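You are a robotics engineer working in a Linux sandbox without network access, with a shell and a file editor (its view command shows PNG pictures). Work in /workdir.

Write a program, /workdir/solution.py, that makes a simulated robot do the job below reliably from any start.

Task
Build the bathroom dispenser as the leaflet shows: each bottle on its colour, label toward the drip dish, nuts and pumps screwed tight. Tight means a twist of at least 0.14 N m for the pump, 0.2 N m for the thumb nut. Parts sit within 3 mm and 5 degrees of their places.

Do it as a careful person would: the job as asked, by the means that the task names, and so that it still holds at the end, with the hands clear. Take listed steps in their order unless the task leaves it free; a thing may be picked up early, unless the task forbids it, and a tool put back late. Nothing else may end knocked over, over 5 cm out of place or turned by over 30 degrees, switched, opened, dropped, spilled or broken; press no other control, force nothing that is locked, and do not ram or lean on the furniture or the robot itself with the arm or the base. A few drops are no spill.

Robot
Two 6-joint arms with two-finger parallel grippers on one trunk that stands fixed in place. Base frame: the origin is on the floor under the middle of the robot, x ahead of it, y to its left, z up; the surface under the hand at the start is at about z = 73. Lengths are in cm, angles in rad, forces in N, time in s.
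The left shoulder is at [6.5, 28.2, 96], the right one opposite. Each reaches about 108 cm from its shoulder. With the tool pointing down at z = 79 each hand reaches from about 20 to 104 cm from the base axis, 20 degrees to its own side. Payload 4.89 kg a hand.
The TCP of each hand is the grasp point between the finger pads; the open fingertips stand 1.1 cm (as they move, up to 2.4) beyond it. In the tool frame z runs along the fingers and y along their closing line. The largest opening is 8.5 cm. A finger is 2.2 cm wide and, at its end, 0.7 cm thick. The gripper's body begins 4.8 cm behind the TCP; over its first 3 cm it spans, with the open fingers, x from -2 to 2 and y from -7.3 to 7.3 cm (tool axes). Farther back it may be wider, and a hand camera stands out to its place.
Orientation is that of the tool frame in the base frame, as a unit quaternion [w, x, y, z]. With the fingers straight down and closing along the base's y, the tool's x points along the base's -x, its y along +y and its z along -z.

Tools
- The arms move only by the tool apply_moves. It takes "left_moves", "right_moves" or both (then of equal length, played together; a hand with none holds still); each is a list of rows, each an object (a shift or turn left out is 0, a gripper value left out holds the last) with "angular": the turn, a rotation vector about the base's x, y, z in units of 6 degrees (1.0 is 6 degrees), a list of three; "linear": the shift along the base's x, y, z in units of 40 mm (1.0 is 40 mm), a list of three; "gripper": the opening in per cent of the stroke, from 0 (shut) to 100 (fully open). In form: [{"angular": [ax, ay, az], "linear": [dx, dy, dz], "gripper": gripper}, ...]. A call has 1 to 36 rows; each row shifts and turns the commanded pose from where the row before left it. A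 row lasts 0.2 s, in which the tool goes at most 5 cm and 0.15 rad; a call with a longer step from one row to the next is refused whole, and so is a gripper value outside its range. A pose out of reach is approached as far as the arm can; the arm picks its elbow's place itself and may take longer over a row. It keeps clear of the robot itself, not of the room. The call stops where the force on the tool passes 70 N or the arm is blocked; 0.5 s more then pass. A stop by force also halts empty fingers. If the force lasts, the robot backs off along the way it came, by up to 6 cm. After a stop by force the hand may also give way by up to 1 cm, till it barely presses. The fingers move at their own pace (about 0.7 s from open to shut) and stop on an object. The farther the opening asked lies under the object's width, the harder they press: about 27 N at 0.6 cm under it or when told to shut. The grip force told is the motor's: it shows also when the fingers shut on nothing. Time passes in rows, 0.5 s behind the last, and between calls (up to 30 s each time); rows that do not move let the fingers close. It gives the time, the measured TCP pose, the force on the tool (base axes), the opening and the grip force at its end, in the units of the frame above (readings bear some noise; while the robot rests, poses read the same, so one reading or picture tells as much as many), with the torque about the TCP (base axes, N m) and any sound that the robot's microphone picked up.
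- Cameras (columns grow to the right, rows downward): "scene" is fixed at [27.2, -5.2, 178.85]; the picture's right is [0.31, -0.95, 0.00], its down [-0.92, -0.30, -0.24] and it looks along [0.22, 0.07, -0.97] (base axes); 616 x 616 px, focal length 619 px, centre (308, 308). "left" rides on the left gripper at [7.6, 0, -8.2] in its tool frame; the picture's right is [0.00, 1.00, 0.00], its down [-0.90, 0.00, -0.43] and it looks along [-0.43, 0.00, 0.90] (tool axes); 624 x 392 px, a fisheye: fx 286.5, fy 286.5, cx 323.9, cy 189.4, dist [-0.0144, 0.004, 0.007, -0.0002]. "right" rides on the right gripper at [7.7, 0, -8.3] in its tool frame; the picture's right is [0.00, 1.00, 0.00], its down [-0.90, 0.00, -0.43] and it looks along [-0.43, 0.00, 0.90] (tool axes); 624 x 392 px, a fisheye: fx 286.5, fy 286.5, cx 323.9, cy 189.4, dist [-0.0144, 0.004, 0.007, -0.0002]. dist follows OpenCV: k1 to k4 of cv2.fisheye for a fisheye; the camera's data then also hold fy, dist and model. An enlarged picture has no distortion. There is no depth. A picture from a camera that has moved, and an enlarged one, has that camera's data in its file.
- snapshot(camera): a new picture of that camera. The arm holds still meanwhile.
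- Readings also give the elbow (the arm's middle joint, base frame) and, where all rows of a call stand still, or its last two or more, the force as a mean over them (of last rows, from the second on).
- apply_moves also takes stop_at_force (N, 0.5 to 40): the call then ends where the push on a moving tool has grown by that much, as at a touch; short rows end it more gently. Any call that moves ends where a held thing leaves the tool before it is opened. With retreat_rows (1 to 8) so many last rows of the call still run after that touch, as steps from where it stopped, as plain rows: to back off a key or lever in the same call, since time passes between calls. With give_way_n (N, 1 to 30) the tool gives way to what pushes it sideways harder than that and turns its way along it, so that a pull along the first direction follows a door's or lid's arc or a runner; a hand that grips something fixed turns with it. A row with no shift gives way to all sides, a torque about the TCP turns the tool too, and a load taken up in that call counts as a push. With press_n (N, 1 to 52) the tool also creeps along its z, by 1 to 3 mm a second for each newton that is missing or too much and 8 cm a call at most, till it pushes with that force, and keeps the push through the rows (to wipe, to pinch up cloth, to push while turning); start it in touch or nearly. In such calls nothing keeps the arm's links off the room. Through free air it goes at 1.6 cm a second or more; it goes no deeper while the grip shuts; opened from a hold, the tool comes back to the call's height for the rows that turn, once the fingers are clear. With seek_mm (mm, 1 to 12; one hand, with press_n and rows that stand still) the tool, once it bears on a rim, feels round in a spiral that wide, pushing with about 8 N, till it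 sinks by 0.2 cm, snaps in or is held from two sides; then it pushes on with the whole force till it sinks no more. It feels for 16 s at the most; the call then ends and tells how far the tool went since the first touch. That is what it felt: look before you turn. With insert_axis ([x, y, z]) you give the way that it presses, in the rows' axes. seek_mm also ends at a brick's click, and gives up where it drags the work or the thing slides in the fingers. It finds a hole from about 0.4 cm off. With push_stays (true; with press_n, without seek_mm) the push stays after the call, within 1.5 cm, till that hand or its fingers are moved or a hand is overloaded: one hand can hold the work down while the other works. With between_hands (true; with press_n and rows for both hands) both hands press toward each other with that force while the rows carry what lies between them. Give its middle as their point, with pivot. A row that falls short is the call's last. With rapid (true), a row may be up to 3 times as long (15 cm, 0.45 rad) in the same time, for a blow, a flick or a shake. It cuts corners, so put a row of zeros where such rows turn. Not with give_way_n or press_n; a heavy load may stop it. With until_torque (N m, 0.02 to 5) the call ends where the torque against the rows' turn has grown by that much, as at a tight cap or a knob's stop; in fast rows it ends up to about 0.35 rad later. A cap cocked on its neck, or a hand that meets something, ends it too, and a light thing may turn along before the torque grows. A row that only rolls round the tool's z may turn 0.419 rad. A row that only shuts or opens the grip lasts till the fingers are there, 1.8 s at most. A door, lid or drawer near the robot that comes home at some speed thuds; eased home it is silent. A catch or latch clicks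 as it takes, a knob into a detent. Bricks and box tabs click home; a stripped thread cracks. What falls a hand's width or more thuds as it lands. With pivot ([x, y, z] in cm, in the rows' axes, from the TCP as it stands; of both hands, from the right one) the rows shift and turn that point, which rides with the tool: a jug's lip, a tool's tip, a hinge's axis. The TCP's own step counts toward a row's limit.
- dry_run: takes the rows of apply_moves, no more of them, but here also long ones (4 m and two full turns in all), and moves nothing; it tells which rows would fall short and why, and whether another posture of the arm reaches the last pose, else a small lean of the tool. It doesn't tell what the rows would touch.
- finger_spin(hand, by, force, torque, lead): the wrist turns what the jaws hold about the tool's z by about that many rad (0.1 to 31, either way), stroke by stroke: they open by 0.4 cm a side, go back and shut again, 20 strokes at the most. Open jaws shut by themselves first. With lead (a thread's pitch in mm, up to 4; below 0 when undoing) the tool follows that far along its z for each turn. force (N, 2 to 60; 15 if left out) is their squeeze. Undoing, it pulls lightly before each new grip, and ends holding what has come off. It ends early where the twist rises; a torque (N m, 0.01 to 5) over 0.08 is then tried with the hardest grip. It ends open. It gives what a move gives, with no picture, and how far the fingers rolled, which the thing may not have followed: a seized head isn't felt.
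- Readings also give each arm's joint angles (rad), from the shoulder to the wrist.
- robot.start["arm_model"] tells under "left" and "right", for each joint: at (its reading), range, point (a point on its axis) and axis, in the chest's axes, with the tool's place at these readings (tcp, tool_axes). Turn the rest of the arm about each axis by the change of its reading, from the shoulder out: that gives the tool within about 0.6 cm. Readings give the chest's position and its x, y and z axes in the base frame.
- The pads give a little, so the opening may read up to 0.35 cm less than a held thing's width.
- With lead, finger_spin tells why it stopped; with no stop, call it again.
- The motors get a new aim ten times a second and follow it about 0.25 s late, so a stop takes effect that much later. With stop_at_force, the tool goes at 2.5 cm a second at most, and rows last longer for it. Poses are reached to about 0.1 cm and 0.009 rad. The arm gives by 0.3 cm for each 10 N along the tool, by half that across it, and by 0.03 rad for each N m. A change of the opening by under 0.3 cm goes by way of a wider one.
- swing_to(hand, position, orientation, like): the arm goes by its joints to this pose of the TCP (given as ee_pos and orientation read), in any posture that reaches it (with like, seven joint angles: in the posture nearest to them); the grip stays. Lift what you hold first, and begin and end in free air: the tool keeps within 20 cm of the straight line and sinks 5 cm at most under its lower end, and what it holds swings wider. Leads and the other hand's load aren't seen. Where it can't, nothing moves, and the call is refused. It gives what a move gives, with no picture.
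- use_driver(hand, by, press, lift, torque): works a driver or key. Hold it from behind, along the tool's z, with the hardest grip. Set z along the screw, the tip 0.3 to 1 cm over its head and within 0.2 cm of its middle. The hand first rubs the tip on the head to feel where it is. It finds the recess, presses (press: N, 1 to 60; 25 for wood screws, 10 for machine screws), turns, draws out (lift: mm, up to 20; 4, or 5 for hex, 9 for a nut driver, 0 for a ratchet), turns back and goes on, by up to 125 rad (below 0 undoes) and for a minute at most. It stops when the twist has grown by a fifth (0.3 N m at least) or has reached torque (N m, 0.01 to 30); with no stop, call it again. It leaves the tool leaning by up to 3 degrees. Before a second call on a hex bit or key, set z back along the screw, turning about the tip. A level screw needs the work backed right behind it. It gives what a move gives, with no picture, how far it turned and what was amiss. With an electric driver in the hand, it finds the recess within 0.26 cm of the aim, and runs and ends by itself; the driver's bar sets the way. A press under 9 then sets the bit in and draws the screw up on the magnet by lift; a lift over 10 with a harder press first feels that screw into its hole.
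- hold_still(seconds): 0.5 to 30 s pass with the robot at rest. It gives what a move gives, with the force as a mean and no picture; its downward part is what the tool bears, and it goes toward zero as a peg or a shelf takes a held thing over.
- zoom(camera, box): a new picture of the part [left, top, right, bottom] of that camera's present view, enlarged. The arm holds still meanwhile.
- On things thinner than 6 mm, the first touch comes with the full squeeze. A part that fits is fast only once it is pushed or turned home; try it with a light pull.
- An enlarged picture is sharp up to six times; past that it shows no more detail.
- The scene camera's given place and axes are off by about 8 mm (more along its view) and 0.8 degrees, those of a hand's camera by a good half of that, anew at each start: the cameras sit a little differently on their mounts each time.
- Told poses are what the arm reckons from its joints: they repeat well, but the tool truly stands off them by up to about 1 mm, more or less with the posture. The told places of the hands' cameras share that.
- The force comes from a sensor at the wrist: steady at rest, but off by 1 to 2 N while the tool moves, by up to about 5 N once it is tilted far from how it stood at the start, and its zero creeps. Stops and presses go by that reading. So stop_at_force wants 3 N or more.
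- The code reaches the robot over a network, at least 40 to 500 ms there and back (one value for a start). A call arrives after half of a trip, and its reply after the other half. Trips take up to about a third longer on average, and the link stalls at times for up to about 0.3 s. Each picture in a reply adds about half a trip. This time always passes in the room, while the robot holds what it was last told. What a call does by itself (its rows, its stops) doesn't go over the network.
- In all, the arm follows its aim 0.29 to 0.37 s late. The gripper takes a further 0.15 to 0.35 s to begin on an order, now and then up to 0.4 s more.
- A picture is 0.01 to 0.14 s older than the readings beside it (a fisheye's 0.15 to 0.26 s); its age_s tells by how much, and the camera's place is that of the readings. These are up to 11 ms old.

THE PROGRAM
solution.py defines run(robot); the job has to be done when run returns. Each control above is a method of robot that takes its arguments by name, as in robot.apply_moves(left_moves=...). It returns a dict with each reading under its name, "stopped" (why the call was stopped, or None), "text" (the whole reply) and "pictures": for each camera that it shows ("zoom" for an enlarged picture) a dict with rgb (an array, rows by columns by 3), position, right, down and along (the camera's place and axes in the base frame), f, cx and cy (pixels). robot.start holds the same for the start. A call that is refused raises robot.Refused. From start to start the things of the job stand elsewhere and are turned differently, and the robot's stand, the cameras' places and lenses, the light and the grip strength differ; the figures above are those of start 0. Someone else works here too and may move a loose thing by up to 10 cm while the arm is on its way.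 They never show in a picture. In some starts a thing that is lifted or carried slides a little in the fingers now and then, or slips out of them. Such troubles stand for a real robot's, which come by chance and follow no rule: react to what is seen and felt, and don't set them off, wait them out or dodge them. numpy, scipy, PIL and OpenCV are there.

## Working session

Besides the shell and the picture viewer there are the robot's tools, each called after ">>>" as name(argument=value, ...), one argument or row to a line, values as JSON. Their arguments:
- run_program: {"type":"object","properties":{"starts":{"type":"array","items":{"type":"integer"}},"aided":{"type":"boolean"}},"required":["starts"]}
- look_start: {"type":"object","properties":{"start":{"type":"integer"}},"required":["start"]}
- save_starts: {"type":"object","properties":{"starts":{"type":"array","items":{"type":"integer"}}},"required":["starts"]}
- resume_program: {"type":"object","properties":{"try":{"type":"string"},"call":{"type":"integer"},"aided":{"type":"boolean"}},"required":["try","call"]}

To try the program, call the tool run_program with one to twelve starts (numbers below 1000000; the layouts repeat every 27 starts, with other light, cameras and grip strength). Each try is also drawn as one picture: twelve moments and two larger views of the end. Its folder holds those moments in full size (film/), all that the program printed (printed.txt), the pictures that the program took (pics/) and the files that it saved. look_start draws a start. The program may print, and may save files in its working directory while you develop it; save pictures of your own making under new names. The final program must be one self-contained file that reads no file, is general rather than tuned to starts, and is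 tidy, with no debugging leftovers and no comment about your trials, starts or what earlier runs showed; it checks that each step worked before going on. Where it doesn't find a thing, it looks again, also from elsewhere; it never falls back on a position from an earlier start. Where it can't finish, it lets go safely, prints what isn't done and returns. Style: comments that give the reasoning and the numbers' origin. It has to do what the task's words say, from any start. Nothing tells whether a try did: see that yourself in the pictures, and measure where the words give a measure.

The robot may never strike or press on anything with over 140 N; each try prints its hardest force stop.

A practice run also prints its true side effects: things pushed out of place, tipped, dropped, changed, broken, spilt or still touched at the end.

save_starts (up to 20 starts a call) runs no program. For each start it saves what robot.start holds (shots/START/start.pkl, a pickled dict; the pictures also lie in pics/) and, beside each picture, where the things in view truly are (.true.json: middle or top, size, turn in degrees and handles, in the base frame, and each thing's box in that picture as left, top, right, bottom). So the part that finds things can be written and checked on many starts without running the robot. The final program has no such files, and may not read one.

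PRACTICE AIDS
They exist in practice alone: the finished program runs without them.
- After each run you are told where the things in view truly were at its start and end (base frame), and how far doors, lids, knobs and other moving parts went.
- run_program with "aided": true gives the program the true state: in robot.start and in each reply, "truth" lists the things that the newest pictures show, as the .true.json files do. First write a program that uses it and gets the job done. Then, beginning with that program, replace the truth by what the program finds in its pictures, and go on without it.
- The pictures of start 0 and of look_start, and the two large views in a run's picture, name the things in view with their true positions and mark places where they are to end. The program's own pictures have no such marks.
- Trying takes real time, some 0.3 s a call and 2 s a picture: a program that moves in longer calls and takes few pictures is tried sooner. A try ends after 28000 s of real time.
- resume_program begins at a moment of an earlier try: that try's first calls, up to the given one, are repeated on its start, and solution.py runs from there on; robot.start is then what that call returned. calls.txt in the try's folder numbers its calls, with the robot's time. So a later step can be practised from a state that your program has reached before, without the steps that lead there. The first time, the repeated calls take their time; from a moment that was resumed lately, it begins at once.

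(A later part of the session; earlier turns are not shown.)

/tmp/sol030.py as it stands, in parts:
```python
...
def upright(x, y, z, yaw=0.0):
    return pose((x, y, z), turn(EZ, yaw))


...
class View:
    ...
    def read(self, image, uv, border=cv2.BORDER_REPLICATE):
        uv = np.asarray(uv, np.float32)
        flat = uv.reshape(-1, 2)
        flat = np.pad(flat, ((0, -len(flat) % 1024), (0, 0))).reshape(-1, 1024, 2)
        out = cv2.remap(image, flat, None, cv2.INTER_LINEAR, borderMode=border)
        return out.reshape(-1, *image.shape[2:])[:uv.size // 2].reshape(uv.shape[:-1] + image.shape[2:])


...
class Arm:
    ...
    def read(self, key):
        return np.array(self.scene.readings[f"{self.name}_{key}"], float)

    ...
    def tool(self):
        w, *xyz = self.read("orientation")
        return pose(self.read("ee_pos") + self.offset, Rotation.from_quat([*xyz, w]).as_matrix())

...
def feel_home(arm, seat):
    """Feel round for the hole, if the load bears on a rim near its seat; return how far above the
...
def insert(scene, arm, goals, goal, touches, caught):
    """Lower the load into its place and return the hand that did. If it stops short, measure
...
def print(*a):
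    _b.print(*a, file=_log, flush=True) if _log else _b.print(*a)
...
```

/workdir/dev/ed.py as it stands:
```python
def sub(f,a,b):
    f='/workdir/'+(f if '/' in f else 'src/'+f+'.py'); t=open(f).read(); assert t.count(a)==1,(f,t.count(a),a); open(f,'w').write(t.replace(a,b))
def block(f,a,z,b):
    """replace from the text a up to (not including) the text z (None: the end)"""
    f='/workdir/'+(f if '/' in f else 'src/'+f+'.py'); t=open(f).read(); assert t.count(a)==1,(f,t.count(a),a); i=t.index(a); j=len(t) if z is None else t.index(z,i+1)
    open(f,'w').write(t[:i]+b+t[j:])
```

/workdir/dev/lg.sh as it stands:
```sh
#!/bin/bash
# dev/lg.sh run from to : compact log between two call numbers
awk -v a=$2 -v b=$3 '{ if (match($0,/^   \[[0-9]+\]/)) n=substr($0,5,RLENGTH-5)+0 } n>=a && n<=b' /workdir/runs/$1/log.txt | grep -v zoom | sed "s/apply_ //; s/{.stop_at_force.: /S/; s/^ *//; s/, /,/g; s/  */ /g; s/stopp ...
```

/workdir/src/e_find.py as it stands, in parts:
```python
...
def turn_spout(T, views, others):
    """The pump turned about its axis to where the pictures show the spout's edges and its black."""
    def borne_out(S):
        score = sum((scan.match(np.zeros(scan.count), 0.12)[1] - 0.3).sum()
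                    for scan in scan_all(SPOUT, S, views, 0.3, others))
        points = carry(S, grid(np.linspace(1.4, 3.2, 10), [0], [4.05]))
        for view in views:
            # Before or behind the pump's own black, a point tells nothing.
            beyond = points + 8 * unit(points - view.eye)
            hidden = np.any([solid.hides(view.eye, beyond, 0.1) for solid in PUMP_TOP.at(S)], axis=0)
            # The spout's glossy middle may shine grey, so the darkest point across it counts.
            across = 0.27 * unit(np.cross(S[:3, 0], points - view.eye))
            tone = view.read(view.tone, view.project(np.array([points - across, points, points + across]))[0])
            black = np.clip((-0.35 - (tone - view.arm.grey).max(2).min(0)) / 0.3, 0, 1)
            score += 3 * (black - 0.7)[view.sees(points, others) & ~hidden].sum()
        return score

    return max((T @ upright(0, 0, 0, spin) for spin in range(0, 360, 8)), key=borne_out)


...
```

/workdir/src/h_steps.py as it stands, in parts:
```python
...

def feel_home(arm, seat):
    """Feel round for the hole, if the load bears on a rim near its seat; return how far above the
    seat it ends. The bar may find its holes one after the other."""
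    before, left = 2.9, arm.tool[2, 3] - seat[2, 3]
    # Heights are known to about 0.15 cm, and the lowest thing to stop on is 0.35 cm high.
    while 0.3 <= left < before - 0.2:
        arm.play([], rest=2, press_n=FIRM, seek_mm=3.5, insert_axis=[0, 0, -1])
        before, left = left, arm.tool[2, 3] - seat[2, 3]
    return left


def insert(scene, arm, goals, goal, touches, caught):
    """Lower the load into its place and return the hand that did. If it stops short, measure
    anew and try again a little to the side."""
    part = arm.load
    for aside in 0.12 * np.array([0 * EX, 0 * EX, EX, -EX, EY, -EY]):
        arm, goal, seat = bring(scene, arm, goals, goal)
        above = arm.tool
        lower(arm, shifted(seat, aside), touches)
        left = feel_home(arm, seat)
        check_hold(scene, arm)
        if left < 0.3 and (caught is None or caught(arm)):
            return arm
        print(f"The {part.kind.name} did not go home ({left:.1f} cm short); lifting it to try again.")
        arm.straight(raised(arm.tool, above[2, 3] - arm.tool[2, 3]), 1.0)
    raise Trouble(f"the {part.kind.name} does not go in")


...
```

>>> run_program(
  starts=[3,24,26,0,2,11,13,17,21,10],
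  aided=true,
)

```text
start 3: the program ran to its end; ended at 1562 s after 490 calls; force stops 0; side effects: none; picture: runs/030_start3/film.png
truly, at the start (base frame, cm): shampoo bottle middle [75.3, 19.6, 79.4], turned -142.0 degrees; conditioner bottle middle [52.2, 28.0, 79.4], turned 59.0 degrees; shower gel bottle middle [49.8, 42.3, 79.4], turned 7.0 degrees; teak sleeve middle [65.0, -14.5, 79.0], turned 90.0 degrees; teak sleeve middle [72.0, -14.5, 79.0], turned 90.0 degrees; drip dish middle [81.7, 33.1, 73.9], turned 123.0 degrees; lock bar middle [47.0, 6.0, 74.6], turned -90.0 degrees; thumb nut middle [82.5, -27.0, 74.0], turned -40.0 degrees; thumb nut middle [50.4, -15.9, 74.0], turned -93.0 degrees; pump middle [45.2, -21.0, 74.4], turned -28.0 degrees; pump middle [60.4, -15.5, 75.1], turned -57.0 degrees; pump middle [45.2, -15.6, 75.1], turned -160.0 degrees; block battery middle [63.5, -41.5, 73.9], turned -90.0 degrees; fuse middle [72.5, -41.5, 74.1], turned -90.0 degrees; dispenser base middle [61.0, 6.0, 80.2], turned -90.0 degrees; teak surround middle [68.5, -53.8, 74.3], turned 0.0 degrees
truly, at the end (base frame, cm): shampoo bottle middle [63.6, 12.0, 81.4], turned -91.0 degrees; conditioner bottle middle [63.6, 6.0, 81.4], turned -91.0 degrees; shower gel bottle middle [63.6, 0.0, 81.4], turned -91.0 degrees; teak sleeve middle [63.6, 17.7, 80.2], turned 120.0 degrees; teak sleeve middle [63.7, -5.6, 80.2], turned 117.0 degrees; drip dish middle [57.6, 6.1, 75.9], turned 90.0 degrees; lock bar middle [63.7, 6.1, 85.9], turned -90.0 degrees; thumb nut middle [63.6, 17.6, 87.3], turned -117.0 degrees; thumb nut middle [63.6, -5.6, 87.3], turned -170.0 degrees; pump middle [62.7, 5.9, 84.2], turned -82.0 degrees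; pump middle [62.7, -0.1, 84.2], turned -82.0 degrees; pump middle [62.7, 11.9, 84.2], turned -81.0 degrees; flask handle middle [58.5, 53.8, 78.8], turned -90.0 degrees; steel lid middle [48.0, 54.5, 75.3], turned -90.0 degrees; block battery middle [63.5, -41.5, 73.9], turned -90.0 degrees; fuse middle [72.5, -41.5, 74.1], turned -90.0 degrees
real 2566 cpu 246 mem 553 The dispenser is built.

start 24: the program ran to its end; ended at 1448 s after 517 calls; force stops 0; side effects: none; picture: runs/030_start24/film.png
truly, at the start (base frame, cm): shampoo bottle middle [48.9, 28.2, 79.4], turned 117.0 degrees; conditioner bottle middle [79.9, 18.2, 79.4], turned 10.0 degrees; shower gel bottle middle [58.9, 26.9, 79.4], turned -102.0 degrees; teak sleeve middle [70.0, -19.5, 79.0], turned 90.0 degrees; teak sleeve middle [77.0, -19.5, 79.0], turned 90.0 degrees; drip dish middle [70.5, 27.3, 73.9], turned -107.0 degrees; lock bar middle [52.0, 1.0, 74.6], turned -90.0 degrees; thumb nut middle [61.8, -17.2, 74.0], turned 1.0 degrees; thumb nut middle [80.7, -1.7, 74.0], turned 99.0 degrees; pump middle [65.2, -33.1, 80.1], turned 29.0 degrees; pump middle [46.6, -32.4, 74.9], turned 23.0 degrees; pump middle [50.6, -23.4, 75.1], turned -62.0 degrees; flask handle middle [63.5, 48.8, 78.8], turned -90.0 degrees; block battery middle [68.5, -46.5, 73.9], turned -90.0 degrees; steel lid middle [53.0, 49.5, 75.3], turned -90.0 degrees; fuse middle [77.5, -46.5, 74.1], turned -90.0 degrees
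truly, at the end (base frame, cm): shampoo bottle middle [68.6, 7.0, 81.4], turned -92.0 degrees; conditioner bottle middle [68.5, 1.0, 81.4], turned -92.0 degrees; shower gel bottle middle [68.5, -5.0, 81.4], turned -91.0 degrees; teak sleeve middle [68.5, 12.7, 80.2], turned 119.0 degrees; teak sleeve middle [68.6, -10.6, 80.2], turned 120.0 degrees; drip dish middle [62.4, 1.1, 75.9], turned 90.0 degrees; lock bar middle [68.5, 1.0, 85.9], turned -90.0 degrees; thumb nut middle [68.5, -10.6, 87.3], turned -17.0 degrees; thumb nut middle [68.6, 12.6, 87.3], turned 112.0 degrees; pump middle [67.7, 6.9, 84.2], turned -82.0 degrees; pump middle [67.7, 1.0, 84.2], turned -86.0 degrees; pump middle [67.7, -5.1, 84.2], turned -82.0 degrees; flask handle middle [63.5, 48.8, 78.8], turned -90.0 degrees; steel lid middle [53.0, 49.5, 75.3], turned -90.0 degrees; block battery middle [68.5, -46.5, 73.9], turned -90.0 degrees; fuse middle [77.5, -46.5, 74.1], turned -90.0 degrees
real 2405 cpu 172 mem 572 The dispenser is built.

start 26: the program ran to its end; ended at 1565 s after 500 calls; force stops 0; side effects: none; picture: runs/030_start26/film.png
truly, at the start (base frame, cm): shampoo bottle middle [53.3, 14.5, 79.4], turned 92.0 degrees; conditioner bottle middle [62.6, 32.6, 79.4], turned -86.0 degrees; shower gel bottle middle [71.2, 34.2, 79.4], turned 50.0 degrees; teak sleeve middle [70.0, -24.5, 79.0], turned 90.0 degrees; teak sleeve middle [77.0, -24.5, 79.0], turned 90.0 degrees; drip dish middle [67.6, 20.8, 73.9], turned -25.0 degrees; lock bar middle [52.0, -4.0, 74.6], turned -90.0 degrees; thumb nut middle [47.6, -33.2, 74.0], turned -168.0 degrees; thumb nut middle [95.3, -20.3, 74.0], turned 2.0 degrees; pump middle [64.7, -26.4, 74.6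], turned 145.0 degrees; pump middle [64.1, -37.2, 80.1], turned -111.0 degrees; pump middle [58.0, -26.0, 75.1], turned -14.0 degrees; flask handle middle [63.5, 43.8, 78.8], turned -90.0 degrees; steel lid middle [53.0, 44.5, 75.3], turned -90.0 degrees; dispenser base middle [66.0, -4.0, 80.2], turned -90.0 degrees; block battery middle [68.5, -51.5, 73.9], turned -90.0 degrees
truly, at the end (base frame, cm): shampoo bottle middle [68.5, 2.0, 81.4], turned -92.0 degrees; conditioner bottle middle [68.5, -4.0, 81.4], turned -92.0 degrees; shower gel bottle middle [68.5, -10.0, 81.4], turned -91.0 degrees; teak sleeve middle [68.5, -15.5, 80.2], turned 136.0 degrees; teak sleeve middle [68.6, 7.6, 80.2], turned 136.0 degrees; drip dish middle [62.4, -4.1, 75.9], turned -90.0 degrees; lock bar middle [68.5, -4.0, 85.9], turned -90.0 degrees; thumb nut middle [68.5, 7.6, 87.3], turned -157.0 degrees; thumb nut middle [68.5, -15.6, 87.3], turned -20.0 degrees; pump middle [67.7, -10.2, 84.2], turned -80.0 degrees; pump middle [67.7, 1.9, 84.2], turned -85.0 degrees; pump middle [67.7, -4.4, 84.2], turned -66.0 degrees; flask handle middle [63.5, 43.8, 78.8], turned -90.0 degrees; steel lid middle [53.0, 44.5, 75.3], turned -90.0 degrees; block battery middle [68.5, -51.5, 73.9], turned -90.0 degrees; fuse middle [77.5, -51.5, 74.1], turned -90.0 degrees
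real 2640 cpu 370 mem 553 The dispenser is built.

start 0: the program ran to its end; ended at 1429 s after 506 calls; force stops 0; side effects: none; picture: runs/030_start0/film.png
truly, at the start (base frame, cm): shampoo bottle middle [54.9, 32.6, 79.4], turned -21.0 degrees; conditioner bottle middle [68.4, 6.9, 79.4], turned 16.0 degrees; shower gel bottle middle [43.1, 34.4, 79.4], turned -117.0 degrees; teak sleeve middle [60.0, -14.5, 79.0], turned 90.0 degrees; teak sleeve middle [66.9, -14.5, 79.0], turned 90.0 degrees; drip dish middle [53.1, 25.1, 73.9], turned 178.0 degrees; lock bar middle [42.0, 6.0, 74.6], turned -90.0 degrees; thumb nut middle [41.3, -15.5, 74.0], turned -67.0 degrees; thumb nut middle [57.6, -19.7, 74.0], turned 17.0 degrees; pump middle [68.8, -21.5, 74.4], turned 16.0 degrees; pump middle [72.5, -23.2, 75.1], turned 113.0 degrees; pump middle [67.9, -5.8, 75.1], turned -148.0 degrees; flask handle middle [53.5, 53.8, 78.8], turned -90.0 degrees; block battery middle [58.5, -41.5, 73.9], turned -90.0 degrees; fuse middle [67.5, -41.5, 74.1], turned -90.0 degrees; dispenser base middle [56.0, 6.0, 80.2], turned -90.0 degrees
truly, at the end (base frame, cm): shampoo bottle middle [58.6, 12.0, 81.4], turned -92.0 degrees; conditioner bottle middle [58.6, 6.0, 81.4], turned -92.0 degrees; shower gel bottle middle [58.6, 0.0, 81.4], turned -92.0 degrees; teak sleeve middle [58.6, 17.6, 80.2], turned 120.0 degrees; teak sleeve middle [58.5, -5.6, 80.2], turned 117.0 degrees; drip dish middle [52.5, 6.0, 75.9], turned 90.0 degrees; lock bar middle [58.6, 6.0, 85.9], turned -90.0 degrees; thumb nut middle [58.6, 17.6, 87.3], turned -20.0 degrees; thumb nut middle [58.6, -5.6, 87.3], turned 120.0 degrees; pump middle [57.7, -0.2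, 84.2], turned -79.0 degrees; pump middle [57.7, 11.9, 84.2], turned -82.0 degrees; pump middle [57.7, 5.9, 84.2], turned -82.0 degrees; flask handle middle [53.5, 53.8, 78.8], turned -90.0 degrees; steel lid middle [43.0, 54.5, 75.3], turned -90.0 degrees; block battery middle [58.5, -41.5, 73.9], turned -90.0 degrees; fuse middle [67.5, -41.5, 74.1], turned -90.0 degrees
real 2432 cpu 161 mem 561 The dispenser is built.

start 2: the program ran to its end; ended at 1894 s after 576 calls; force stops 0; side effects: none; picture: runs/030_start2/film.png
truly, at the start (base frame, cm): shampoo bottle middle [52.7, 25.6, 79.4], turned 115.0 degrees; conditioner bottle middle [43.5, 22.1, 79.4], turned -82.0 degrees; shower gel bottle middle [43.0, 14.4, 79.4], turned -124.0 degrees; teak sleeve middle [60.0, -24.5, 79.0], turned 90.0 degrees; teak sleeve middle [67.0, -24.5, 79.0], turned 91.0 degrees; drip dish middle [68.1, 16.7, 73.9], turned 104.0 degrees; lock bar middle [42.6, -4.2, 74.6], turned -90.0 degrees; thumb nut middle [39.6, -33.0, 74.0], turned 163.0 degrees; thumb nut middle [35.9, -14.7, 74.0], turned -157.0 degrees; pump middle [54.6, -23.9, 74.7], turned -61.0 degrees; pump middle [85.4, -41.5, 75.1], turned -147.0 degrees; pump middle [69.6, -13.3, 74.3], turned 22.0 degrees; dispenser base middle [56.0, -4.0, 80.2], turned -90.0 degrees; block battery middle [58.5, -51.5, 73.9], turned -90.0 degrees; fuse middle [67.5, -51.5, 74.1], turned -90.0 degrees; leaflet middle [84.2, -4.2, 86.3], turned -91.0 degrees
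truly, at the end (base frame, cm): shampoo bottle middle [58.6, 2.0, 81.4], turned -92.0 degrees; conditioner bottle middle [58.6, -4.0, 81.4], turned -92.0 degrees; shower gel bottle middle [58.6, -10.0, 81.4], turned -91.0 degrees; teak sleeve middle [58.5, 7.6, 80.2], turned 125.0 degrees; teak sleeve middle [58.5, -15.6, 80.2], turned 138.0 degrees; drip dish middle [52.5, -4.0, 75.9], turned 90.0 degrees; lock bar middle [58.6, -3.9, 85.9], turned -90.0 degrees; thumb nut middle [58.6, -15.6, 87.3], turned 162.0 degrees; thumb nut middle [58.6, 7.6, 87.3], turned -160.0 degrees; pump middle [57.7, -10.1, 84.2], turned -84.0 degrees; pump middle [57.7, 1.8, 84.2], turned -77.0 degrees; pump middle [57.7, -4.2, 84.2], turned -79.0 degrees; flask handle middle [53.5, 43.8, 78.8], turned -90.0 degrees; steel lid middle [43.0, 44.5, 75.3], turned -90.0 degrees; block battery middle [58.5, -51.5, 73.9], turned -90.0 degrees; fuse middle [67.5, -51.5, 74.1], turned -90.0 degrees
real 3217 cpu 450 mem 556 The dispenser is built.

start 11: the program ran to its end; ended at 1199 s after 425 calls; force stops 0; side effects: none; picture: runs/030_start11/film.png
truly, at the start (base frame, cm): shampoo bottle middle [82.2, 12.6, 79.4], turned 77.0 degrees; conditioner bottle middle [58.0, 34.2, 79.4], turned 60.0 degrees; shower gel bottle middle [68.6, 24.1, 79.4], turned -105.0 degrees; teak sleeve middle [75.0, -19.5, 79.0], turned 90.0 degrees; teak sleeve middle [82.0, -19.5, 79.0], turned 90.0 degrees; drip dish middle [79.3, 38.8, 73.9], turned -36.0 degrees; lock bar middle [57.0, 1.0, 74.6], turned -90.0 degrees; thumb nut middle [61.8, 20.4, 74.0], turned -149.0 degrees; thumb nut middle [86.7, -25.4, 74.0], turned 73.0 degrees; pump middle [57.1, -29.6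, 74.5], turned 6.0 degrees; pump middle [86.6, -30.2, 75.1], turned 103.0 degrees; pump middle [54.3, -16.7, 75.2], turned -47.0 degrees; block battery middle [73.5, -46.5, 73.9], turned -90.0 degrees; dispenser base middle [71.0, 1.0, 80.2], turned -90.0 degrees; fuse middle [82.5, -46.5, 74.1], turned -90.0 degrees; flask handle middle [68.5, 48.8, 78.8], turned -90.0 degrees
truly, at the end (base frame, cm): shampoo bottle middle [73.6, 7.0, 81.4], turned -92.0 degrees; conditioner bottle middle [73.6, 1.0, 81.4], turned -92.0 degrees; shower gel bottle middle [73.6, -5.0, 81.4], turned -92.0 degrees; teak sleeve middle [73.6, 12.6, 80.2], turned 121.0 degrees; teak sleeve middle [73.6, -10.5, 80.2], turned 118.0 degrees; drip dish middle [67.4, 1.0, 75.9], turned -90.0 degrees; lock bar middle [73.6, 1.1, 85.9], turned -90.0 degrees; thumb nut middle [73.6, 12.6, 87.3], turned 180.0 degrees; thumb nut middle [73.6, -10.6, 87.3], turned 31.0 degrees; pump middle [72.7, -5.1, 84.2], turned -79.0 degrees; pump middle [72.7, 0.9, 84.2], turned -82.0 degrees; pump middle [72.7, 6.9, 84.2], turned -82.0 degrees; flask handle middle [68.5, 48.8, 78.8], turned -90.0 degrees; steel lid middle [58.0, 49.5, 75.3], turned -90.0 degrees; block battery middle [73.5, -46.5, 73.9], turned -90.0 degrees; fuse middle [82.5, -46.5, 74.1], turned -90.0 degrees
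real 1970 cpu 124 mem 561 The dispenser is built.

start 13: the program ran to its end; ended at 1355 s after 479 calls; force stops 0; side effects: none; picture: runs/030_start13/film.png
truly, at the start (base frame, cm): shampoo bottle middle [64.4, 22.3, 79.4], turned -40.0 degrees; conditioner bottle middle [45.0, 14.0, 79.4], turned -171.0 degrees; shower gel bottle middle [45.3, 25.6, 79.4], turned 32.0 degrees; teak sleeve middle [65.0, -29.5, 79.0], turned 90.0 degrees; teak sleeve middle [72.0, -29.5, 79.0], turned 90.0 degrees; drip dish middle [76.7, -5.5, 73.9], turned 83.0 degrees; lock bar middle [47.0, -9.0, 74.6], turned -90.0 degrees; thumb nut middle [80.1, -42.4, 74.0], turned 7.0 degrees; thumb nut middle [40.6, -22.7, 74.0], turned -134.0 degrees; pump middle [42.0, -37.4, 75.1], turned 80.0 degrees; pump middle [55.8, -28.1, 75.1], turned 96.0 degrees; pump middle [74.6, -13.4, 75.1], turned 37.0 degrees; flask handle middle [58.5, 38.8, 78.8], turned -90.0 degrees; dispenser base middle [61.0, -9.0, 80.2], turned -90.0 degrees; block battery middle [63.5, -56.5, 73.9], turned -90.0 degrees; steel lid middle [48.0, 39.5, 75.3], turned -90.0 degrees
truly, at the end (base frame, cm): shampoo bottle middle [63.6, -3.0, 81.4], turned -91.0 degrees; conditioner bottle middle [63.6, -9.0, 81.4], turned -92.0 degrees; shower gel bottle middle [63.5, -15.0, 81.4], turned -92.0 degrees; teak sleeve middle [63.6, 2.7, 80.2], turned 137.0 degrees; teak sleeve middle [63.5, -20.6, 80.2], turned 138.0 degrees; drip dish middle [57.5, -8.9, 75.9], turned 90.0 degrees; lock bar middle [63.6, -9.0, 85.9], turned -90.0 degrees; thumb nut middle [63.5, -20.6, 87.3], turned -22.0 degrees; thumb nut middle [63.6, 2.6, 87.3], turned -137.0 degrees; pump middle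 [62.7, -15.1, 84.2], turned -79.0 degrees; pump middle [62.7, -9.1, 84.2], turned -80.0 degrees; pump middle [62.7, -3.1, 84.2], turned -82.0 degrees; flask handle middle [58.5, 38.8, 78.8], turned -90.0 degrees; steel lid middle [48.0, 39.5, 75.3], turned -90.0 degrees; block battery middle [63.5, -56.5, 73.9], turned -90.0 degrees; fuse middle [72.5, -56.5, 74.1], turned -90.0 degrees
real 2120 cpu 111 mem 551 The dispenser is built.

start 17: the program ran to its end; ended at 1225 s after 428 calls; force stops 0; side effects: none; picture: runs/030_start17/film.png
truly, at the start (base frame, cm): shampoo bottle middle [82.3, 34.1, 79.4], turned 85.0 degrees; conditioner bottle middle [60.8, 22.3, 79.4], turned -23.0 degrees; shower gel bottle middle [60.8, 32.1, 79.4], turned -92.0 degrees; teak sleeve middle [75.0, -24.5, 79.0], turned 90.0 degrees; teak sleeve middle [82.0, -24.5, 79.0], turned 90.0 degrees; drip dish middle [71.1, 23.5, 73.9], turned 108.0 degrees; lock bar middle [57.0, -4.0, 74.6], turned -90.0 degrees; thumb nut middle [68.0, -26.2, 74.0], turned -9.0 degrees; thumb nut middle [56.4, -22.4, 74.0], turned -33.0 degrees; pump middle [83.2, -17.6, 75.7], turned 89.0 degrees; pump middle [54.4, -37.4, 75.1], turned -88.0 degrees; pump middle [94.8, -33.0, 75.1], turned -147.0 degrees; flask handle middle [68.5, 43.8, 78.8], turned -90.0 degrees; steel lid middle [58.0, 44.5, 75.3], turned -90.0 degrees; dispenser base middle [71.0, -4.0, 80.2], turned -90.0 degrees; block battery middle [73.5, -51.5, 73.9], turned -90.0 degrees
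truly, at the end (base frame, cm): shampoo bottle middle [73.6, 2.0, 81.4], turned -91.0 degrees; conditioner bottle middle [73.6, -4.0, 81.4], turned -91.0 degrees; shower gel bottle middle [73.6, -10.0, 81.4], turned -91.0 degrees; teak sleeve middle [73.6, -15.5, 80.2], turned 138.0 degrees; teak sleeve middle [73.6, 7.6, 80.2], turned 138.0 degrees; drip dish middle [67.5, -4.0, 75.9], turned 90.0 degrees; lock bar middle [73.5, -3.9, 85.9], turned -90.0 degrees; thumb nut middle [73.6, -15.6, 87.3], turned 45.0 degrees; thumb nut middle [73.6, 7.6, 87.3], turned -38.0 degrees; pump middle [72.7, -10.2, 84.2], turned -76.0 degrees; pump middle [72.7, 2.0, 84.2], turned -89.0 degrees; pump middle [72.7, -4.1, 84.2], turned -81.0 degrees; flask handle middle [68.5, 43.8, 78.8], turned -90.0 degrees; steel lid middle [58.0, 44.5, 75.3], turned -90.0 degrees; block battery middle [73.5, -51.5, 73.9], turned -90.0 degrees; fuse middle [82.5, -51.5, 74.1], turned -90.0 degrees
real 1894 cpu 123 mem 557 The dispenser is built.

start 21: the program ran to its end; ended at 1258 s after 446 calls; force stops 0; side effects: none; picture: runs/030_start21/film.png
truly, at the start (base frame, cm): shampoo bottle middle [59.3, 25.3, 79.4], turned -165.0 degrees; conditioner bottle middle [41.7, 27.6, 79.4], turned 19.0 degrees; shower gel bottle middle [43.4, 37.7, 79.4], turned -140.0 degrees; teak sleeve middle [65.0, -14.6, 79.0], turned 87.0 degrees; teak sleeve middle [72.0, -14.5, 79.0], turned 90.0 degrees; drip dish middle [79.0, 33.4, 73.9], turned 157.0 degrees; lock bar middle [47.0, 6.0, 74.6], turned -90.0 degrees; thumb nut middle [71.3, 6.9, 74.0], turned -18.0 degrees; thumb nut middle [40.7, -9.2, 74.0], turned -63.0 degrees; pump middle [50.1, -11.2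, 74.7], turned 49.0 degrees; pump middle [72.4, -2.6, 74.6], turned 136.0 degrees; pump middle [76.6, -27.4, 74.4], turned 23.0 degrees; dispenser base middle [61.0, 6.0, 80.2], turned -90.0 degrees; block battery middle [63.5, -41.5, 73.9], turned -90.0 degrees; fuse middle [72.5, -41.5, 74.1], turned -90.0 degrees; leaflet middle [90.4, 6.0, 86.3], turned -90.0 degrees
truly, at the end (base frame, cm): shampoo bottle middle [63.6, 12.0, 81.4], turned -91.0 degrees; conditioner bottle middle [63.6, 6.0, 81.4], turned -91.0 degrees; shower gel bottle middle [63.6, 0.0, 81.4], turned -91.0 degrees; teak sleeve middle [63.6, 17.6, 80.2], turned 117.0 degrees; teak sleeve middle [63.6, -5.6, 80.2], turned 119.0 degrees; drip dish middle [57.5, 6.0, 75.9], turned 90.0 degrees; lock bar middle [63.5, 5.9, 85.9], turned -90.0 degrees; thumb nut middle [63.6, -5.6, 87.3], turned 163.0 degrees; thumb nut middle [63.5, 17.6, 87.3], turned -80.0 degrees; pump middle [62.7, 5.9, 84.2], turned -81.0 degrees; pump middle [62.7, -0.1, 84.2], turned -84.0 degrees; pump middle [62.7, 11.8, 84.2], turned -79.0 degrees; flask handle middle [58.5, 53.8, 78.8], turned -90.0 degrees; steel lid middle [48.0, 54.5, 75.3], turned -90.0 degrees; block battery middle [63.5, -41.5, 73.9], turned -90.0 degrees; fuse middle [72.5, -41.5, 74.1], turned -90.0 degrees
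real 2115 cpu 118 mem 553 The dispenser is built.

start 10: the program ran to its end; ended at 1369 s after 469 calls; force stops 0; side effects: none; picture: runs/030_start10/film.png
truly, at the start (base frame, cm): shampoo bottle middle [72.8, 7.8, 79.4], turned 132.0 degrees; conditioner bottle middle [49.8, 15.3, 79.4], turned -87.0 degrees; shower gel bottle middle [57.2, 19.2, 79.4], turned 22.0 degrees; teak sleeve middle [65.0, -24.5, 79.0], turned 90.0 degrees; teak sleeve middle [72.0, -24.5, 79.0], turned 90.0 degrees; drip dish middle [78.6, 30.1, 73.9], turned -175.0 degrees; lock bar middle [47.0, -4.0, 74.6], turned -90.0 degrees; thumb nut middle [48.4, -25.9, 74.0], turned 179.0 degrees; thumb nut middle [72.7, -29.4, 74.0], turned 145.0 degrees; pump middle [71.9, -14.9, 73.8], turned -27.0 degrees; pump middle [72.7, -6.1, 75.1], turned 32.0 degrees; pump middle [73.0, -35.2, 74.6], turned 18.0 degrees; dispenser base middle [61.0, -4.0, 80.2], turned -90.0 degrees; block battery middle [63.5, -51.5, 73.9], turned -90.0 degrees; fuse middle [72.5, -51.5, 74.1], turned -90.0 degrees; flask handle middle [58.5, 43.8, 78.8], turned -90.0 degrees
truly, at the end (base frame, cm): shampoo bottle middle [63.6, 2.0, 81.4], turned -91.0 degrees; conditioner bottle middle [63.6, -4.0, 81.4], turned -91.0 degrees; shower gel bottle middle [63.6, -10.0, 81.4], turned -91.0 degrees; teak sleeve middle [63.6, -15.6, 80.2], turned 158.0 degrees; teak sleeve middle [63.5, 7.6, 80.2], turned 136.0 degrees; drip dish middle [57.5, -3.9, 75.9], turned 90.0 degrees; lock bar middle [63.6, -4.0, 85.9], turned -90.0 degrees; thumb nut middle [63.6, 7.6, 87.3], turned -152.0 degrees; thumb nut middle [63.6, -15.6, 87.3], turned -127.0 degrees; pump middle [62.7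, -4.2, 84.2], turned -78.0 degrees; pump middle [62.7, 1.8, 84.2], turned -79.0 degrees; pump middle [62.7, -10.2, 84.2], turned -79.0 degrees; flask handle middle [58.5, 43.8, 78.8], turned -90.0 degrees; steel lid middle [48.0, 44.5, 75.3], turned -90.0 degrees; block battery middle [63.5, -51.5, 73.9], turned -90.0 degrees; fuse middle [72.5, -51.5, 74.1], turned -90.0 degrees
real 2198 cpu 90 mem 561 The dispenser is built.
```

```bash
cd /workdir; cp -r src /tmp/src030; cat dev/ev.sh; for s in 3 24 26 0 2 11 13 17 21 10; do echo "== $s: $(grep -E "STATE survey" runs/030_start$s/log.txt)"; grep -E "Trying|short|CRASH|not clear" runs/030_start$s/log.txt | cut -c1-110; grep -E "holds" runs/030_start$s/log.txt | awk '{printf "%s/%s ", $4, $8}'; echo; done
```

```text
#!/bin/bash
# dev/ev.sh run... : the events of runs, one line each
for r in "$@"; do echo "== $r"; grep -v "^   " /workdir/runs/$r/log.txt | cut -c1-110 | grep -v " sits " | tr '\n' '|' | sed 's/The //g; s/STATE /@/g; s/! Trying again, since /!/g; s/; lifting it to try again.//g; s/ did not go home//g; s/ degrees//g; s/ N m//g; s/ holds//g'; echo; done
== 3: STATE survey 47 {}
! Trying again, since the right arm was stopped in row 9 (right hand): the held thing left the tool.
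0.30/ 0.28/ 0.22/537 0.21/538 0.22/538 
== 24: STATE survey 47 {'pump': 1}
! Trying again, since the right arm was stopped in row 11 (right hand): the held thing left the tool.
! Trying again, since the bar has left the fingers.
0.28/ 0.28/ 0.22/539 0.23/539 0.21/539 
== 26: STATE survey 47 {}
! Trying again, since the nut has left the fingers.
! Trying again, since the right arm was stopped in row 10 (right hand): the held thing left the tool.
0.34/ 0.34/ 0.21/536 0.21/534 0.23/536 
== 0: STATE survey 47 {}
! Trying again, since the fingers missed the nut.
! Trying again, since the pump has left the fingers.
0.28/ 0.32/ 0.21/537 0.21/534 0.21/534 
== 2: STATE survey 47 {'pump': 1}
! Trying again, since the bottle does not sit right.
0.27/ 0.30/ 0.21/534 0.22/537 0.21/540 
== 11: STATE survey 47 {}
0.31/ 0.28/ 0.22/535 0.21/537 0.22/536 
== 13: STATE survey 47 {}
0.27/ 0.34/ 0.22/539 0.21/536 0.21/536 
== 17: STATE survey 47 {}
0.42/ 0.30/ 0.21/537 0.21/537 0.22/533 
== 21: STATE survey 47 {}
The sleeve did not go home (5.6 cm short); lifting it to try again.
The sleeve did not go home (3.0 cm short); lifting it to try again.
0.32/ 0.28/ 0.21/536 0.22/538 0.22/538 
== 10: STATE survey 47 {}
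! Trying again, since the left arm fell short.
! Trying again, since the left arm fell short.
! Trying again, since the left arm fell short.
0.29/ 0.29/ 0.21/536 0.21/534 0.21/534 
```

```bash
cd /workdir; dev/lg.sh 030_start21 0 2000 140 > /tmp/l; a=$(grep -n "5.6 cm short" /tmp/l | head -1 | cut -d: -f1); sed -n "$((a-16)),$((a+26))p" /tmp/l | grep -v "None v1"; echo; dev/lg.sh 030_start0 0 2000 140 > /tmp/l; a=$(grep -n "missed the nut" /tmp/l | head -1 | cut -d: -f1); sed -n "$((a-9)),$((a+2))p" /tmp/l
```

```text
STATE bottle 117
[118] 267s l n27 p[52.5,36.42,110.38] F[-0.4,0.5,0.5] Tz-0.01 op8.53/0.0 
[119] 271s r n12 p[64.92,-14.52,90.55] F[0.7,0.4,0.1] Tz0.0 op3.56/0.1 
fit SLEEVE v1 s0.86 [ 71.95 -14.46 73.77] yaw 1.6 tilt 0.0 d [-0.04 0.02 -0. ] 0.0
fit SLEEVE v1 s0.90 [ 64.92 -14.5 73.76] yaw 2.1 tilt 0.0 d [-0.03 0.01 0.03] 0.1
fit PUMP v1 s0.83 [73.75 -0.59 74.71] yaw -55.9 tilt 93.7 d [-0.01 0.03 0. ] 0.1
[121] 275s r n16 S7.0} p[64.96,-14.5,83.53] F[0.3,0.4,0.4] Tz0.02 op3.56/0.1 
[122] 276s r n1 p[64.96,-14.5,83.53] F[0.7,0.4,0.2] Tz0.01 op1.72/36.8 
[123] 278s r n4 S25} p[64.94,-14.5,85.02] F[0.5,0.5,-0.7] Tz0.0 op1.72/36.6 
[124] 279s r n4 p[64.96,-14.5,89.54] F[0.3,0.5,-0.2] Tz0.0 op1.72/36.5 
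[125] 284s r n19 p[63.64,17.65,98.72] F[0.4,0.6,-0.1] Tz0.02 op1.72/36.5 
fit None v2 s0.71 [63.6 17.63 98.83] yaw -134.8 tilt 178.9 d [-0.07 -0.05 0.1 ] 1.4
[128] 286s r n3 p[63.7,17.69,98.64] F[0.4,0.2,0.0] Tz0.02 op1.72/36.2 
[129] 292s r n36 S7.0} p[63.71,17.68,90.26] F[-0.6,-0.4,0.2] Tz0.01 op1.72/37.2 STOP23
The sleeve did not go home (5.6 cm short); lifting it to try again.
[130] 294s r n9 p[63.77,17.7,98.7] F[0.4,0.3,-0.3] Tz0.0 op1.72/36.5 
[131] 295s r n3 p[63.78,17.7,98.59] F[0.0,0.4,0.1] Tz0.01 op1.72/36.6 
fit None v2 s0.72 [63.79 17.71 98.61] yaw -134.7 tilt 178.5 d [-0.03 -0.02 0.01] 0.3
[134] 297s r n3 p[63.72,17.81,98.7] F[0.4,0.4,0.2] Tz0.0 op1.72/37.0 
[135] 304s r n36 S7.0} p[63.68,17.63,87.66] F[-0.2,0.0,0.0] Tz0.01 op1.72/37.3 STOP29
The sleeve did not go home (3.0 cm short); lifting it to try again.
[136] 307s r n12 p[63.72,17.68,98.69] F[0.2,0.1,-0.3] Tz0.01 op1.72/37.0 
[137] 308s r n3 p[63.81,17.7,98.6] F[0.0,0.0,-0.1] Tz0.01 op1.72/37.1 
fit None v2 s0.78 [63.95 17.77 98.66] yaw -134.8 tilt 177.5 d [0.11 0.04 0.05] 0.7
[140] 310s r n3 p[63.63,17.74,98.65] F[0.5,0.2,-0.1] Tz0.02 op1.72/36.6 
[141] 318s r n36 S7.0} p[63.67,17.67,85.28] F[-0.7,0.4,-0.1] Tz0.0 op1.72/36.6 STOP35
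[142] 328s r n2 {'press_n': 15.0,'seek_mm': 3.5,'insert_axis': [0,0,-1]} p[63.61,17.64,84.61] F[0.3,0.1,0.9] Tz0.01 op1.72/36.6 stopped in r
[143] 330s r n1 p[63.61,17.64,84.61] F[0.5,0.2,-0.4] Tz0.0 op2.6/0.1 
[144] 332s r n7 p[63.68,17.8,91.57] F[0.5,0.0,-0.2] Tz-0.01 op2.6/0.1 
fit SLEEVE v2 s0.82 [63.63 17.56 74.95] yaw 30.1 tilt 0.2 d [ 0. -0.08 0. ] 0.2
The sleeve sits 0.8 mm and 0.2 degrees off its place.
STATE sleeve 146
[147] 337s r n18 p[71.93,-14.49,90.63] F[0.2,-0.2,0.5] Tz0.01 op3.51/0.2 
fit SLEEVE v1 s0.89 [ 71.95 -14.43 73.8 ] yaw 1.5 tilt 0.0 d [-0. 0.03 0.03] 0.1
fit PUMP v1 s0.75 [73.72 -0.58 74.71] yaw -55.6 tilt 94.4 d [-0.04 0.02 0. ] 1.0

The nut holds 0.28 N m.
STATE nut 215
[216] 619s r n36 p[57.93,-5.37,95.81] F[0.2,-0.1,0.3] Tz-0.03 op4.44/0.0 
[217] 627s r n36 p[57.59,-19.83,84.72] F[0.3,-0.4,0.6] Tz-0.03 op4.44/0.2 
[218] 629s r n5 p[57.61,-19.83,82.45] F[-0.1,-0.2,0.7] Tz-0.03 op4.44/0.0 
[220] 633s r n16 S7.0} p[57.61,-19.8,75.41] F[0.2,-0.2,0.4] Tz-0.04 op4.44/0.0 
[221] 635s r n1 p[57.61,-19.8,75.41] F[0.0,-0.3,-0.2] Tz-0.04 op0.0/20.2 
[222] 637s r n1 p[57.6,-19.8,75.42] F[0.3,-0.5,0.2] Tz-0.03 op4.48/0.1 
[223] 638s r n5 p[57.6,-19.81,82.4] F[0.0,-0.6,-0.1] Tz-0.06 op4.48/0.0 
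! Trying again,since the fingers missed the nut.
[224] 643s r n16 p[50.99,-8.99,104.32] F[0.9,0.5,-1.0] Tz-0.03 op8.48/0.0 
[226] 645s r n9 p[73.01,-9.05,104.42] F[0.8,0.6,-0.9] Tz-0.01 op8.48/0.1 
```

```bash
cd /workdir; dev/ev.sh 030_start2; dev/lg.sh 030_start2 0 2000 120 > /tmp/l; grep -n "sits" /tmp/l | head -5; awk '/STATE survey/{f=1} f' /tmp/l | grep -E "^\[" | awk '{print $1,$2}' | tr '\n' ' ' | cut -c1-900
```

```text
== 030_start2
@survey 47 {'pump': 1}|@dish 167|@bottle 187|!the bottle does not sit right.|@bottle 228|@bottle 245|@sleeve 261|@sleeve 276|@bar 292|nut 0.27.|@nut 332|nut 0.30.|@nut 378|pump 0.21 after 534.|@pump 451|pump 0.22 after 537.|@pump 506|pump 0.21 after 540.|@pump 575|dispenser is built.|
484:The dish sits 0.2 mm and 0.5 degrees off its place.
511:The bottle sits 0.5 mm and 0.8 degrees off its place.
533:The bottle sits 1.1 mm and 89.5 degrees off its place.
545:The bottle sits 0.3 mm and 89.8 degrees off its place.
571:The bottle sits 0.2 mm and 0.5 degrees off its place.
[48] 125s [49] 128s [51] 132s [53] 137s [55] 140s [57] 145s [59] 180s [60] 183s [62] 187s [64] 190s [66] 194s [68] 220s [69] 223s [71] 227s [73] 233s [75] 241s [76] 244s [78] 248s [80] 277s [82] 280s [84] 284s [86] 288s [88] 311s [90] 315s [92] 320s [94] 324s [96] 328s [98] 360s [100] 363s [102] 367s [104] 370s [106] 393s [107] 396s [109] 400s [111] 404s [112] 407s [114] 413s [116] 421s [117] 425s [119] 457s [121] 461s [123] 464s [125] 468s [127] 491s [129] 494s [131] 498s [133] 501s [135] 503s [137] 508s [139] 513s [140] 516s [142] 520s [144] 523s [146] 526s [148] 529s [150] 533s [152] 546s [153] 549s [155] 554s [156] 556s [157] 558s [158] 560s [159] 566s [162] 569s [163] 573s [164] 575s [165] 577s [168] 583s [170] 586s [172] 591s [173] 593s [174] 595s [175] 596s [176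] 601s [179] 604s [180] 608s [181] 610s [182] 612s [185] 617s [186] 622s [188] 626s [189] 630s [191] 635s [192] 638s [193
```

```bash
cd /workdir; python3 - <<'E'
import sys; sys.path.insert(0,'dev')
from ed import *
sub('e_find','''    return max((T @ upright(0, 0, 0, spin) for spin in range(0, 360, 8)), key=borne_out)
''','''    for spins in (range(0, 360, 8), range(-6, 7)):
        T = max((T @ upright(0, 0, 0, spin) for spin in spins), key=borne_out)
    return T
''')
sub('h_steps','def feel_home(arm, seat):','def feel_home(arm, seat, touches):')
sub('h_steps','''    """Feel round for the hole, if the load bears on a rim near its seat; return how far above the
    seat it ends. The bar may find its holes one after the other."""
    before, left = 2.9, arm.tool[2, 3] - seat[2, 3]
''','''    """Feel round and push, if the load bears on a rim near its seat or rubs on its way there; return
    how far above the seat it ends. The bar may find its holes one after the other."""
    before, left = max(2.9, min(touches)), arm.tool[2, 3] - seat[2, 3]
''')
sub('h_steps','left = feel_home(arm, seat)','left = feel_home(arm, seat, touches)')
E
python3 dev/spout2.py > /tmp/o; cat /tmp/o; python3 - <<'E'
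import numpy as np
v=np.array([int(x.split(':')[1]) for x in open('/tmp/o').read().split()[1:]]); print(v.mean(),v.std(),(abs(v)>4).mean())
E
dev/lg.sh 030_start26 0 2000 120 > /tmp/l; a=$(grep -n "pump holds" /tmp/l | sed -n 2p | cut -d: -f1); sed -n "$((a-44)),$((a))p" /tmp/l | cut -c1-110
```

```text
73
10:4 10:-2 10:2 10:-1 10:-1 10:-1 10:0 10:0 10:0 14:2 14:-1 14:1 14:7 14:6 14:0 14:0 14:4 14:-3 15:4 15:0 15:2 15:-3 15:0 15:-2 15:1 15:-5 15:4 20:2 20:4 20:0 20:-3 20:0 20:1 20:-1 20:1 20:-1 26:-1 26:0 26:-2 26:-1 26:-1 26:-1 3:-3 3:-3 3:-1 6:1 6:-3 6:1 6:1 6:-2 6:2 6:0 6:-1 6:0 6:-1 7:2 7:4 7:-4 7:3 7:8 7:-5 7:3 7:0 7:-1 8:-1 8:-1 8:0 8:2 8:3 8:-5 8:-1 8:3 8:0
0.2191780821917808 2.5921196453786552 0.0821917808219178
[381] 1284s l n36 S7.0} p[68.55,-4.02,89.37] F[-0.6,0.8,0.6] Tz-0.03 op3.29/33.3 STOP36
[382] 1286s l n1 p[68.55,-4.02,89.37] F[0.1,0.3,-0.1] Tz-0.01 op4.2/0.0 
[383] 1288s l n7 p[68.44,-4.03,96.4] F[0.3,0.2,-0.4] Tz-0.02 op4.2/0.0 
fit None v1 s0.68 [-0.1 0.02 -0.04] yaw 0.0 tilt 0.0 d [-0.1 0.02 -0.04] 0.0
fit None v1 s0.73 [-0.06 0.13 -0.04] yaw -0.0 tilt 0.0 d [-0.06 0.13 -0.04] 0.0
fit PUMP v2 s0.79 [68.67 -3.93 86.76] yaw -73.1 tilt 0.4 d [ 0.04 0.04 -0.08] 2.1
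The pump sits 0.5 mm and 0.4 degrees off its place.
[386] 1291s l n3 p[68.68,-3.93,96.36] F[-0.3,0.1,-0.2] Tz-0.02 op4.68/0.1 
[388] 1294s l n3 p[68.68,-3.92,96.37] F[0.2,-0.1,-0.5] Tz-0.02 op4.68/0.1 
[389] 1298s l n16 S7.0} p[68.72,-3.94,89.52] F[0.2,0.1,-0.3] Tz-0.01 op4.68/0.0 
[390] 1300s l n1 p[68.71,-3.94,89.51] F[0.0,0.5,0.1] Tz-0.01 op3.29/32.8 
[391] 1301s l n1 p[68.7,-3.94,89.52] F[-0.3,0.2,0.0] Tz-0.06 op3.29/32.6 
[392] 1303s l n4 S5} p[68.69,-3.93,89.62] F[-0.8,-0.1,0.0] Tz-0.02 op3.29/32.5 STOP4
[393] 1304s l n1 p[68.66,-3.92,89.52] F[-0.6,0.4,0.8] Tz-0.01 op3.29/32.8 
[394] 1305s l n1 p[68.65,-3.93,89.52] F[-0.1,-0.3,0.4] Tz0.01 op3.29/33.3 
[395] 1307s l n4 S5} p[68.71,-3.94,90.16] F[-0.1,-0.2,-0.8] Tz-0.02 op3.29/32.7 
[396] 1309s l n5 p[68.72,-3.94,90.15] F[-0.1,0.2,-0.7] Tz-0.02 op3.29/32.6 
[397] 1311s l n4 S7.0} p[68.67,-3.98,89.54] F[-1.5,0.4,5.4] Tz-0.02 op3.29/32.6 
[398] 1316s l n18 {'until_torque': 0.08} p[68.62,-3.97,89.34] F[-2.4,-1.5,6.4] Tz0.02 op3.29/32.4 
[399] 1318s l n1 p[68.61,-3.96,89.33] F[0.3,-0.6,-0.4] Tz-0.01 op4.68/0.0 
[400] 1320s l n7 p[68.65,-3.88,96.04] F[0.0,0.3,-0.3] Tz-0.02 op4.68/0.1 
[401] 1322s l n3 p[68.7,-4.01,96.24] F[0.1,-0.1,-0.4] Tz-0.02 op4.68/0.0 
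[403] 1325s l n9 p[68.7,-4.01,96.24] F[0.0,-0.3,0.1] Tz-0.03 op4.68/0.1 
[404] 1329s l n16 S7.0} p[68.72,-4.01,89.22] F[0.2,0.5,0.1] Tz-0.03 op4.68/0.2 
[405] 1332s l n1 p[68.72,-4.0,89.23] F[0.0,0.7,-0.1] Tz-0.01 op3.24/32.6 
[406] 1336s l n16 {'until_torque': 0.08} p[68.6,-3.96,89.08] F[-3.3,0.4,2.7] Tz0.03 op3.24/32.8 
[407] 1338s l n1 p[68.61,-3.96,89.08] F[0.0,-0.3,-0.2] Tz0.0 op4.68/0.0 
[408] 1340s l n7 p[68.78,-4.04,96.03] F[0.2,0.3,-1.2] Tz-0.03 op4.68/0.0 
[409] 1342s l n3 p[68.59,-3.94,96.12] F[0.6,-0.2,-0.6] Tz-0.02 op4.68/0.1 
[411] 1346s l n9 p[68.57,-3.94,96.05] F[0.2,0.2,-0.6] Tz-0.02 op4.68/0.1 
[412] 1350s l n16 S7.0} p[68.55,-3.91,89.22] F[0.2,0.2,0.3] Tz-0.02 op4.68/0.1 
[413] 1352s l n1 p[68.6,-3.94,89.22] F[-0.4,-0.2,-0.2] Tz-0.01 op3.29/32.9 
[414] 1354s l n10 {'until_torque': 0.08} p[68.58,-3.93,89.11] F[0.9,-0.6,-0.1] Tz0.03 op3.29/32.9 
[415] 1356s l n1 p[68.62,-3.96,89.11] F[0.9,-0.4,-0.5] Tz0.03 op3.29/32.8 
[416] 1357s l n1 p[68.59,-3.95,89.1] F[2.7,-0.6,-0.3] Tz0.06 op3.29/32.5 
[417] 1358s l n1 p[68.61,-3.96,89.1] F[0.6,0.0,0.1] Tz0.07 op3.29/32.7 
[418] 1359s l n1 p[68.6,-3.95,89.1] F[2.8,-0.5,-0.1] Tz0.12 op3.29/32.5 
[419] 1360s l n1 p[68.63,-3.98,89.1] F[0.8,0.1,0.0] Tz0.13 op3.29/33.0 
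[420] 1362s l n1 p[68.59,-3.97,89.1] F[0.9,0.0,-0.1] Tz0.14 op3.29/32.9 
[421] 1363s l n1 p[68.56,-3.95,89.09] F[0.8,-0.2,0.1] Tz0.14 op3.29/32.7 
[422] 1364s l n1 p[68.6,-3.97,89.1] F[1.5,0.5,-0.1] Tz0.17 op3.29/33.1 
[423] 1365s l n1 p[68.54,-3.95,89.09] F[1.8,-0.3,0.2] Tz0.19 op3.29/33.3 
[424] 1367s l n1 p[68.55,-3.95,89.09] F[0.1,0.3,0.1] Tz-0.04 op4.68/0.0 
[425] 1369s l n7 p[68.59,-3.96,96.13] F[0.0,-0.1,-0.3] Tz0.0 op4.68/0.1 
The pump holds 0.21 N m after 534 degrees.
```

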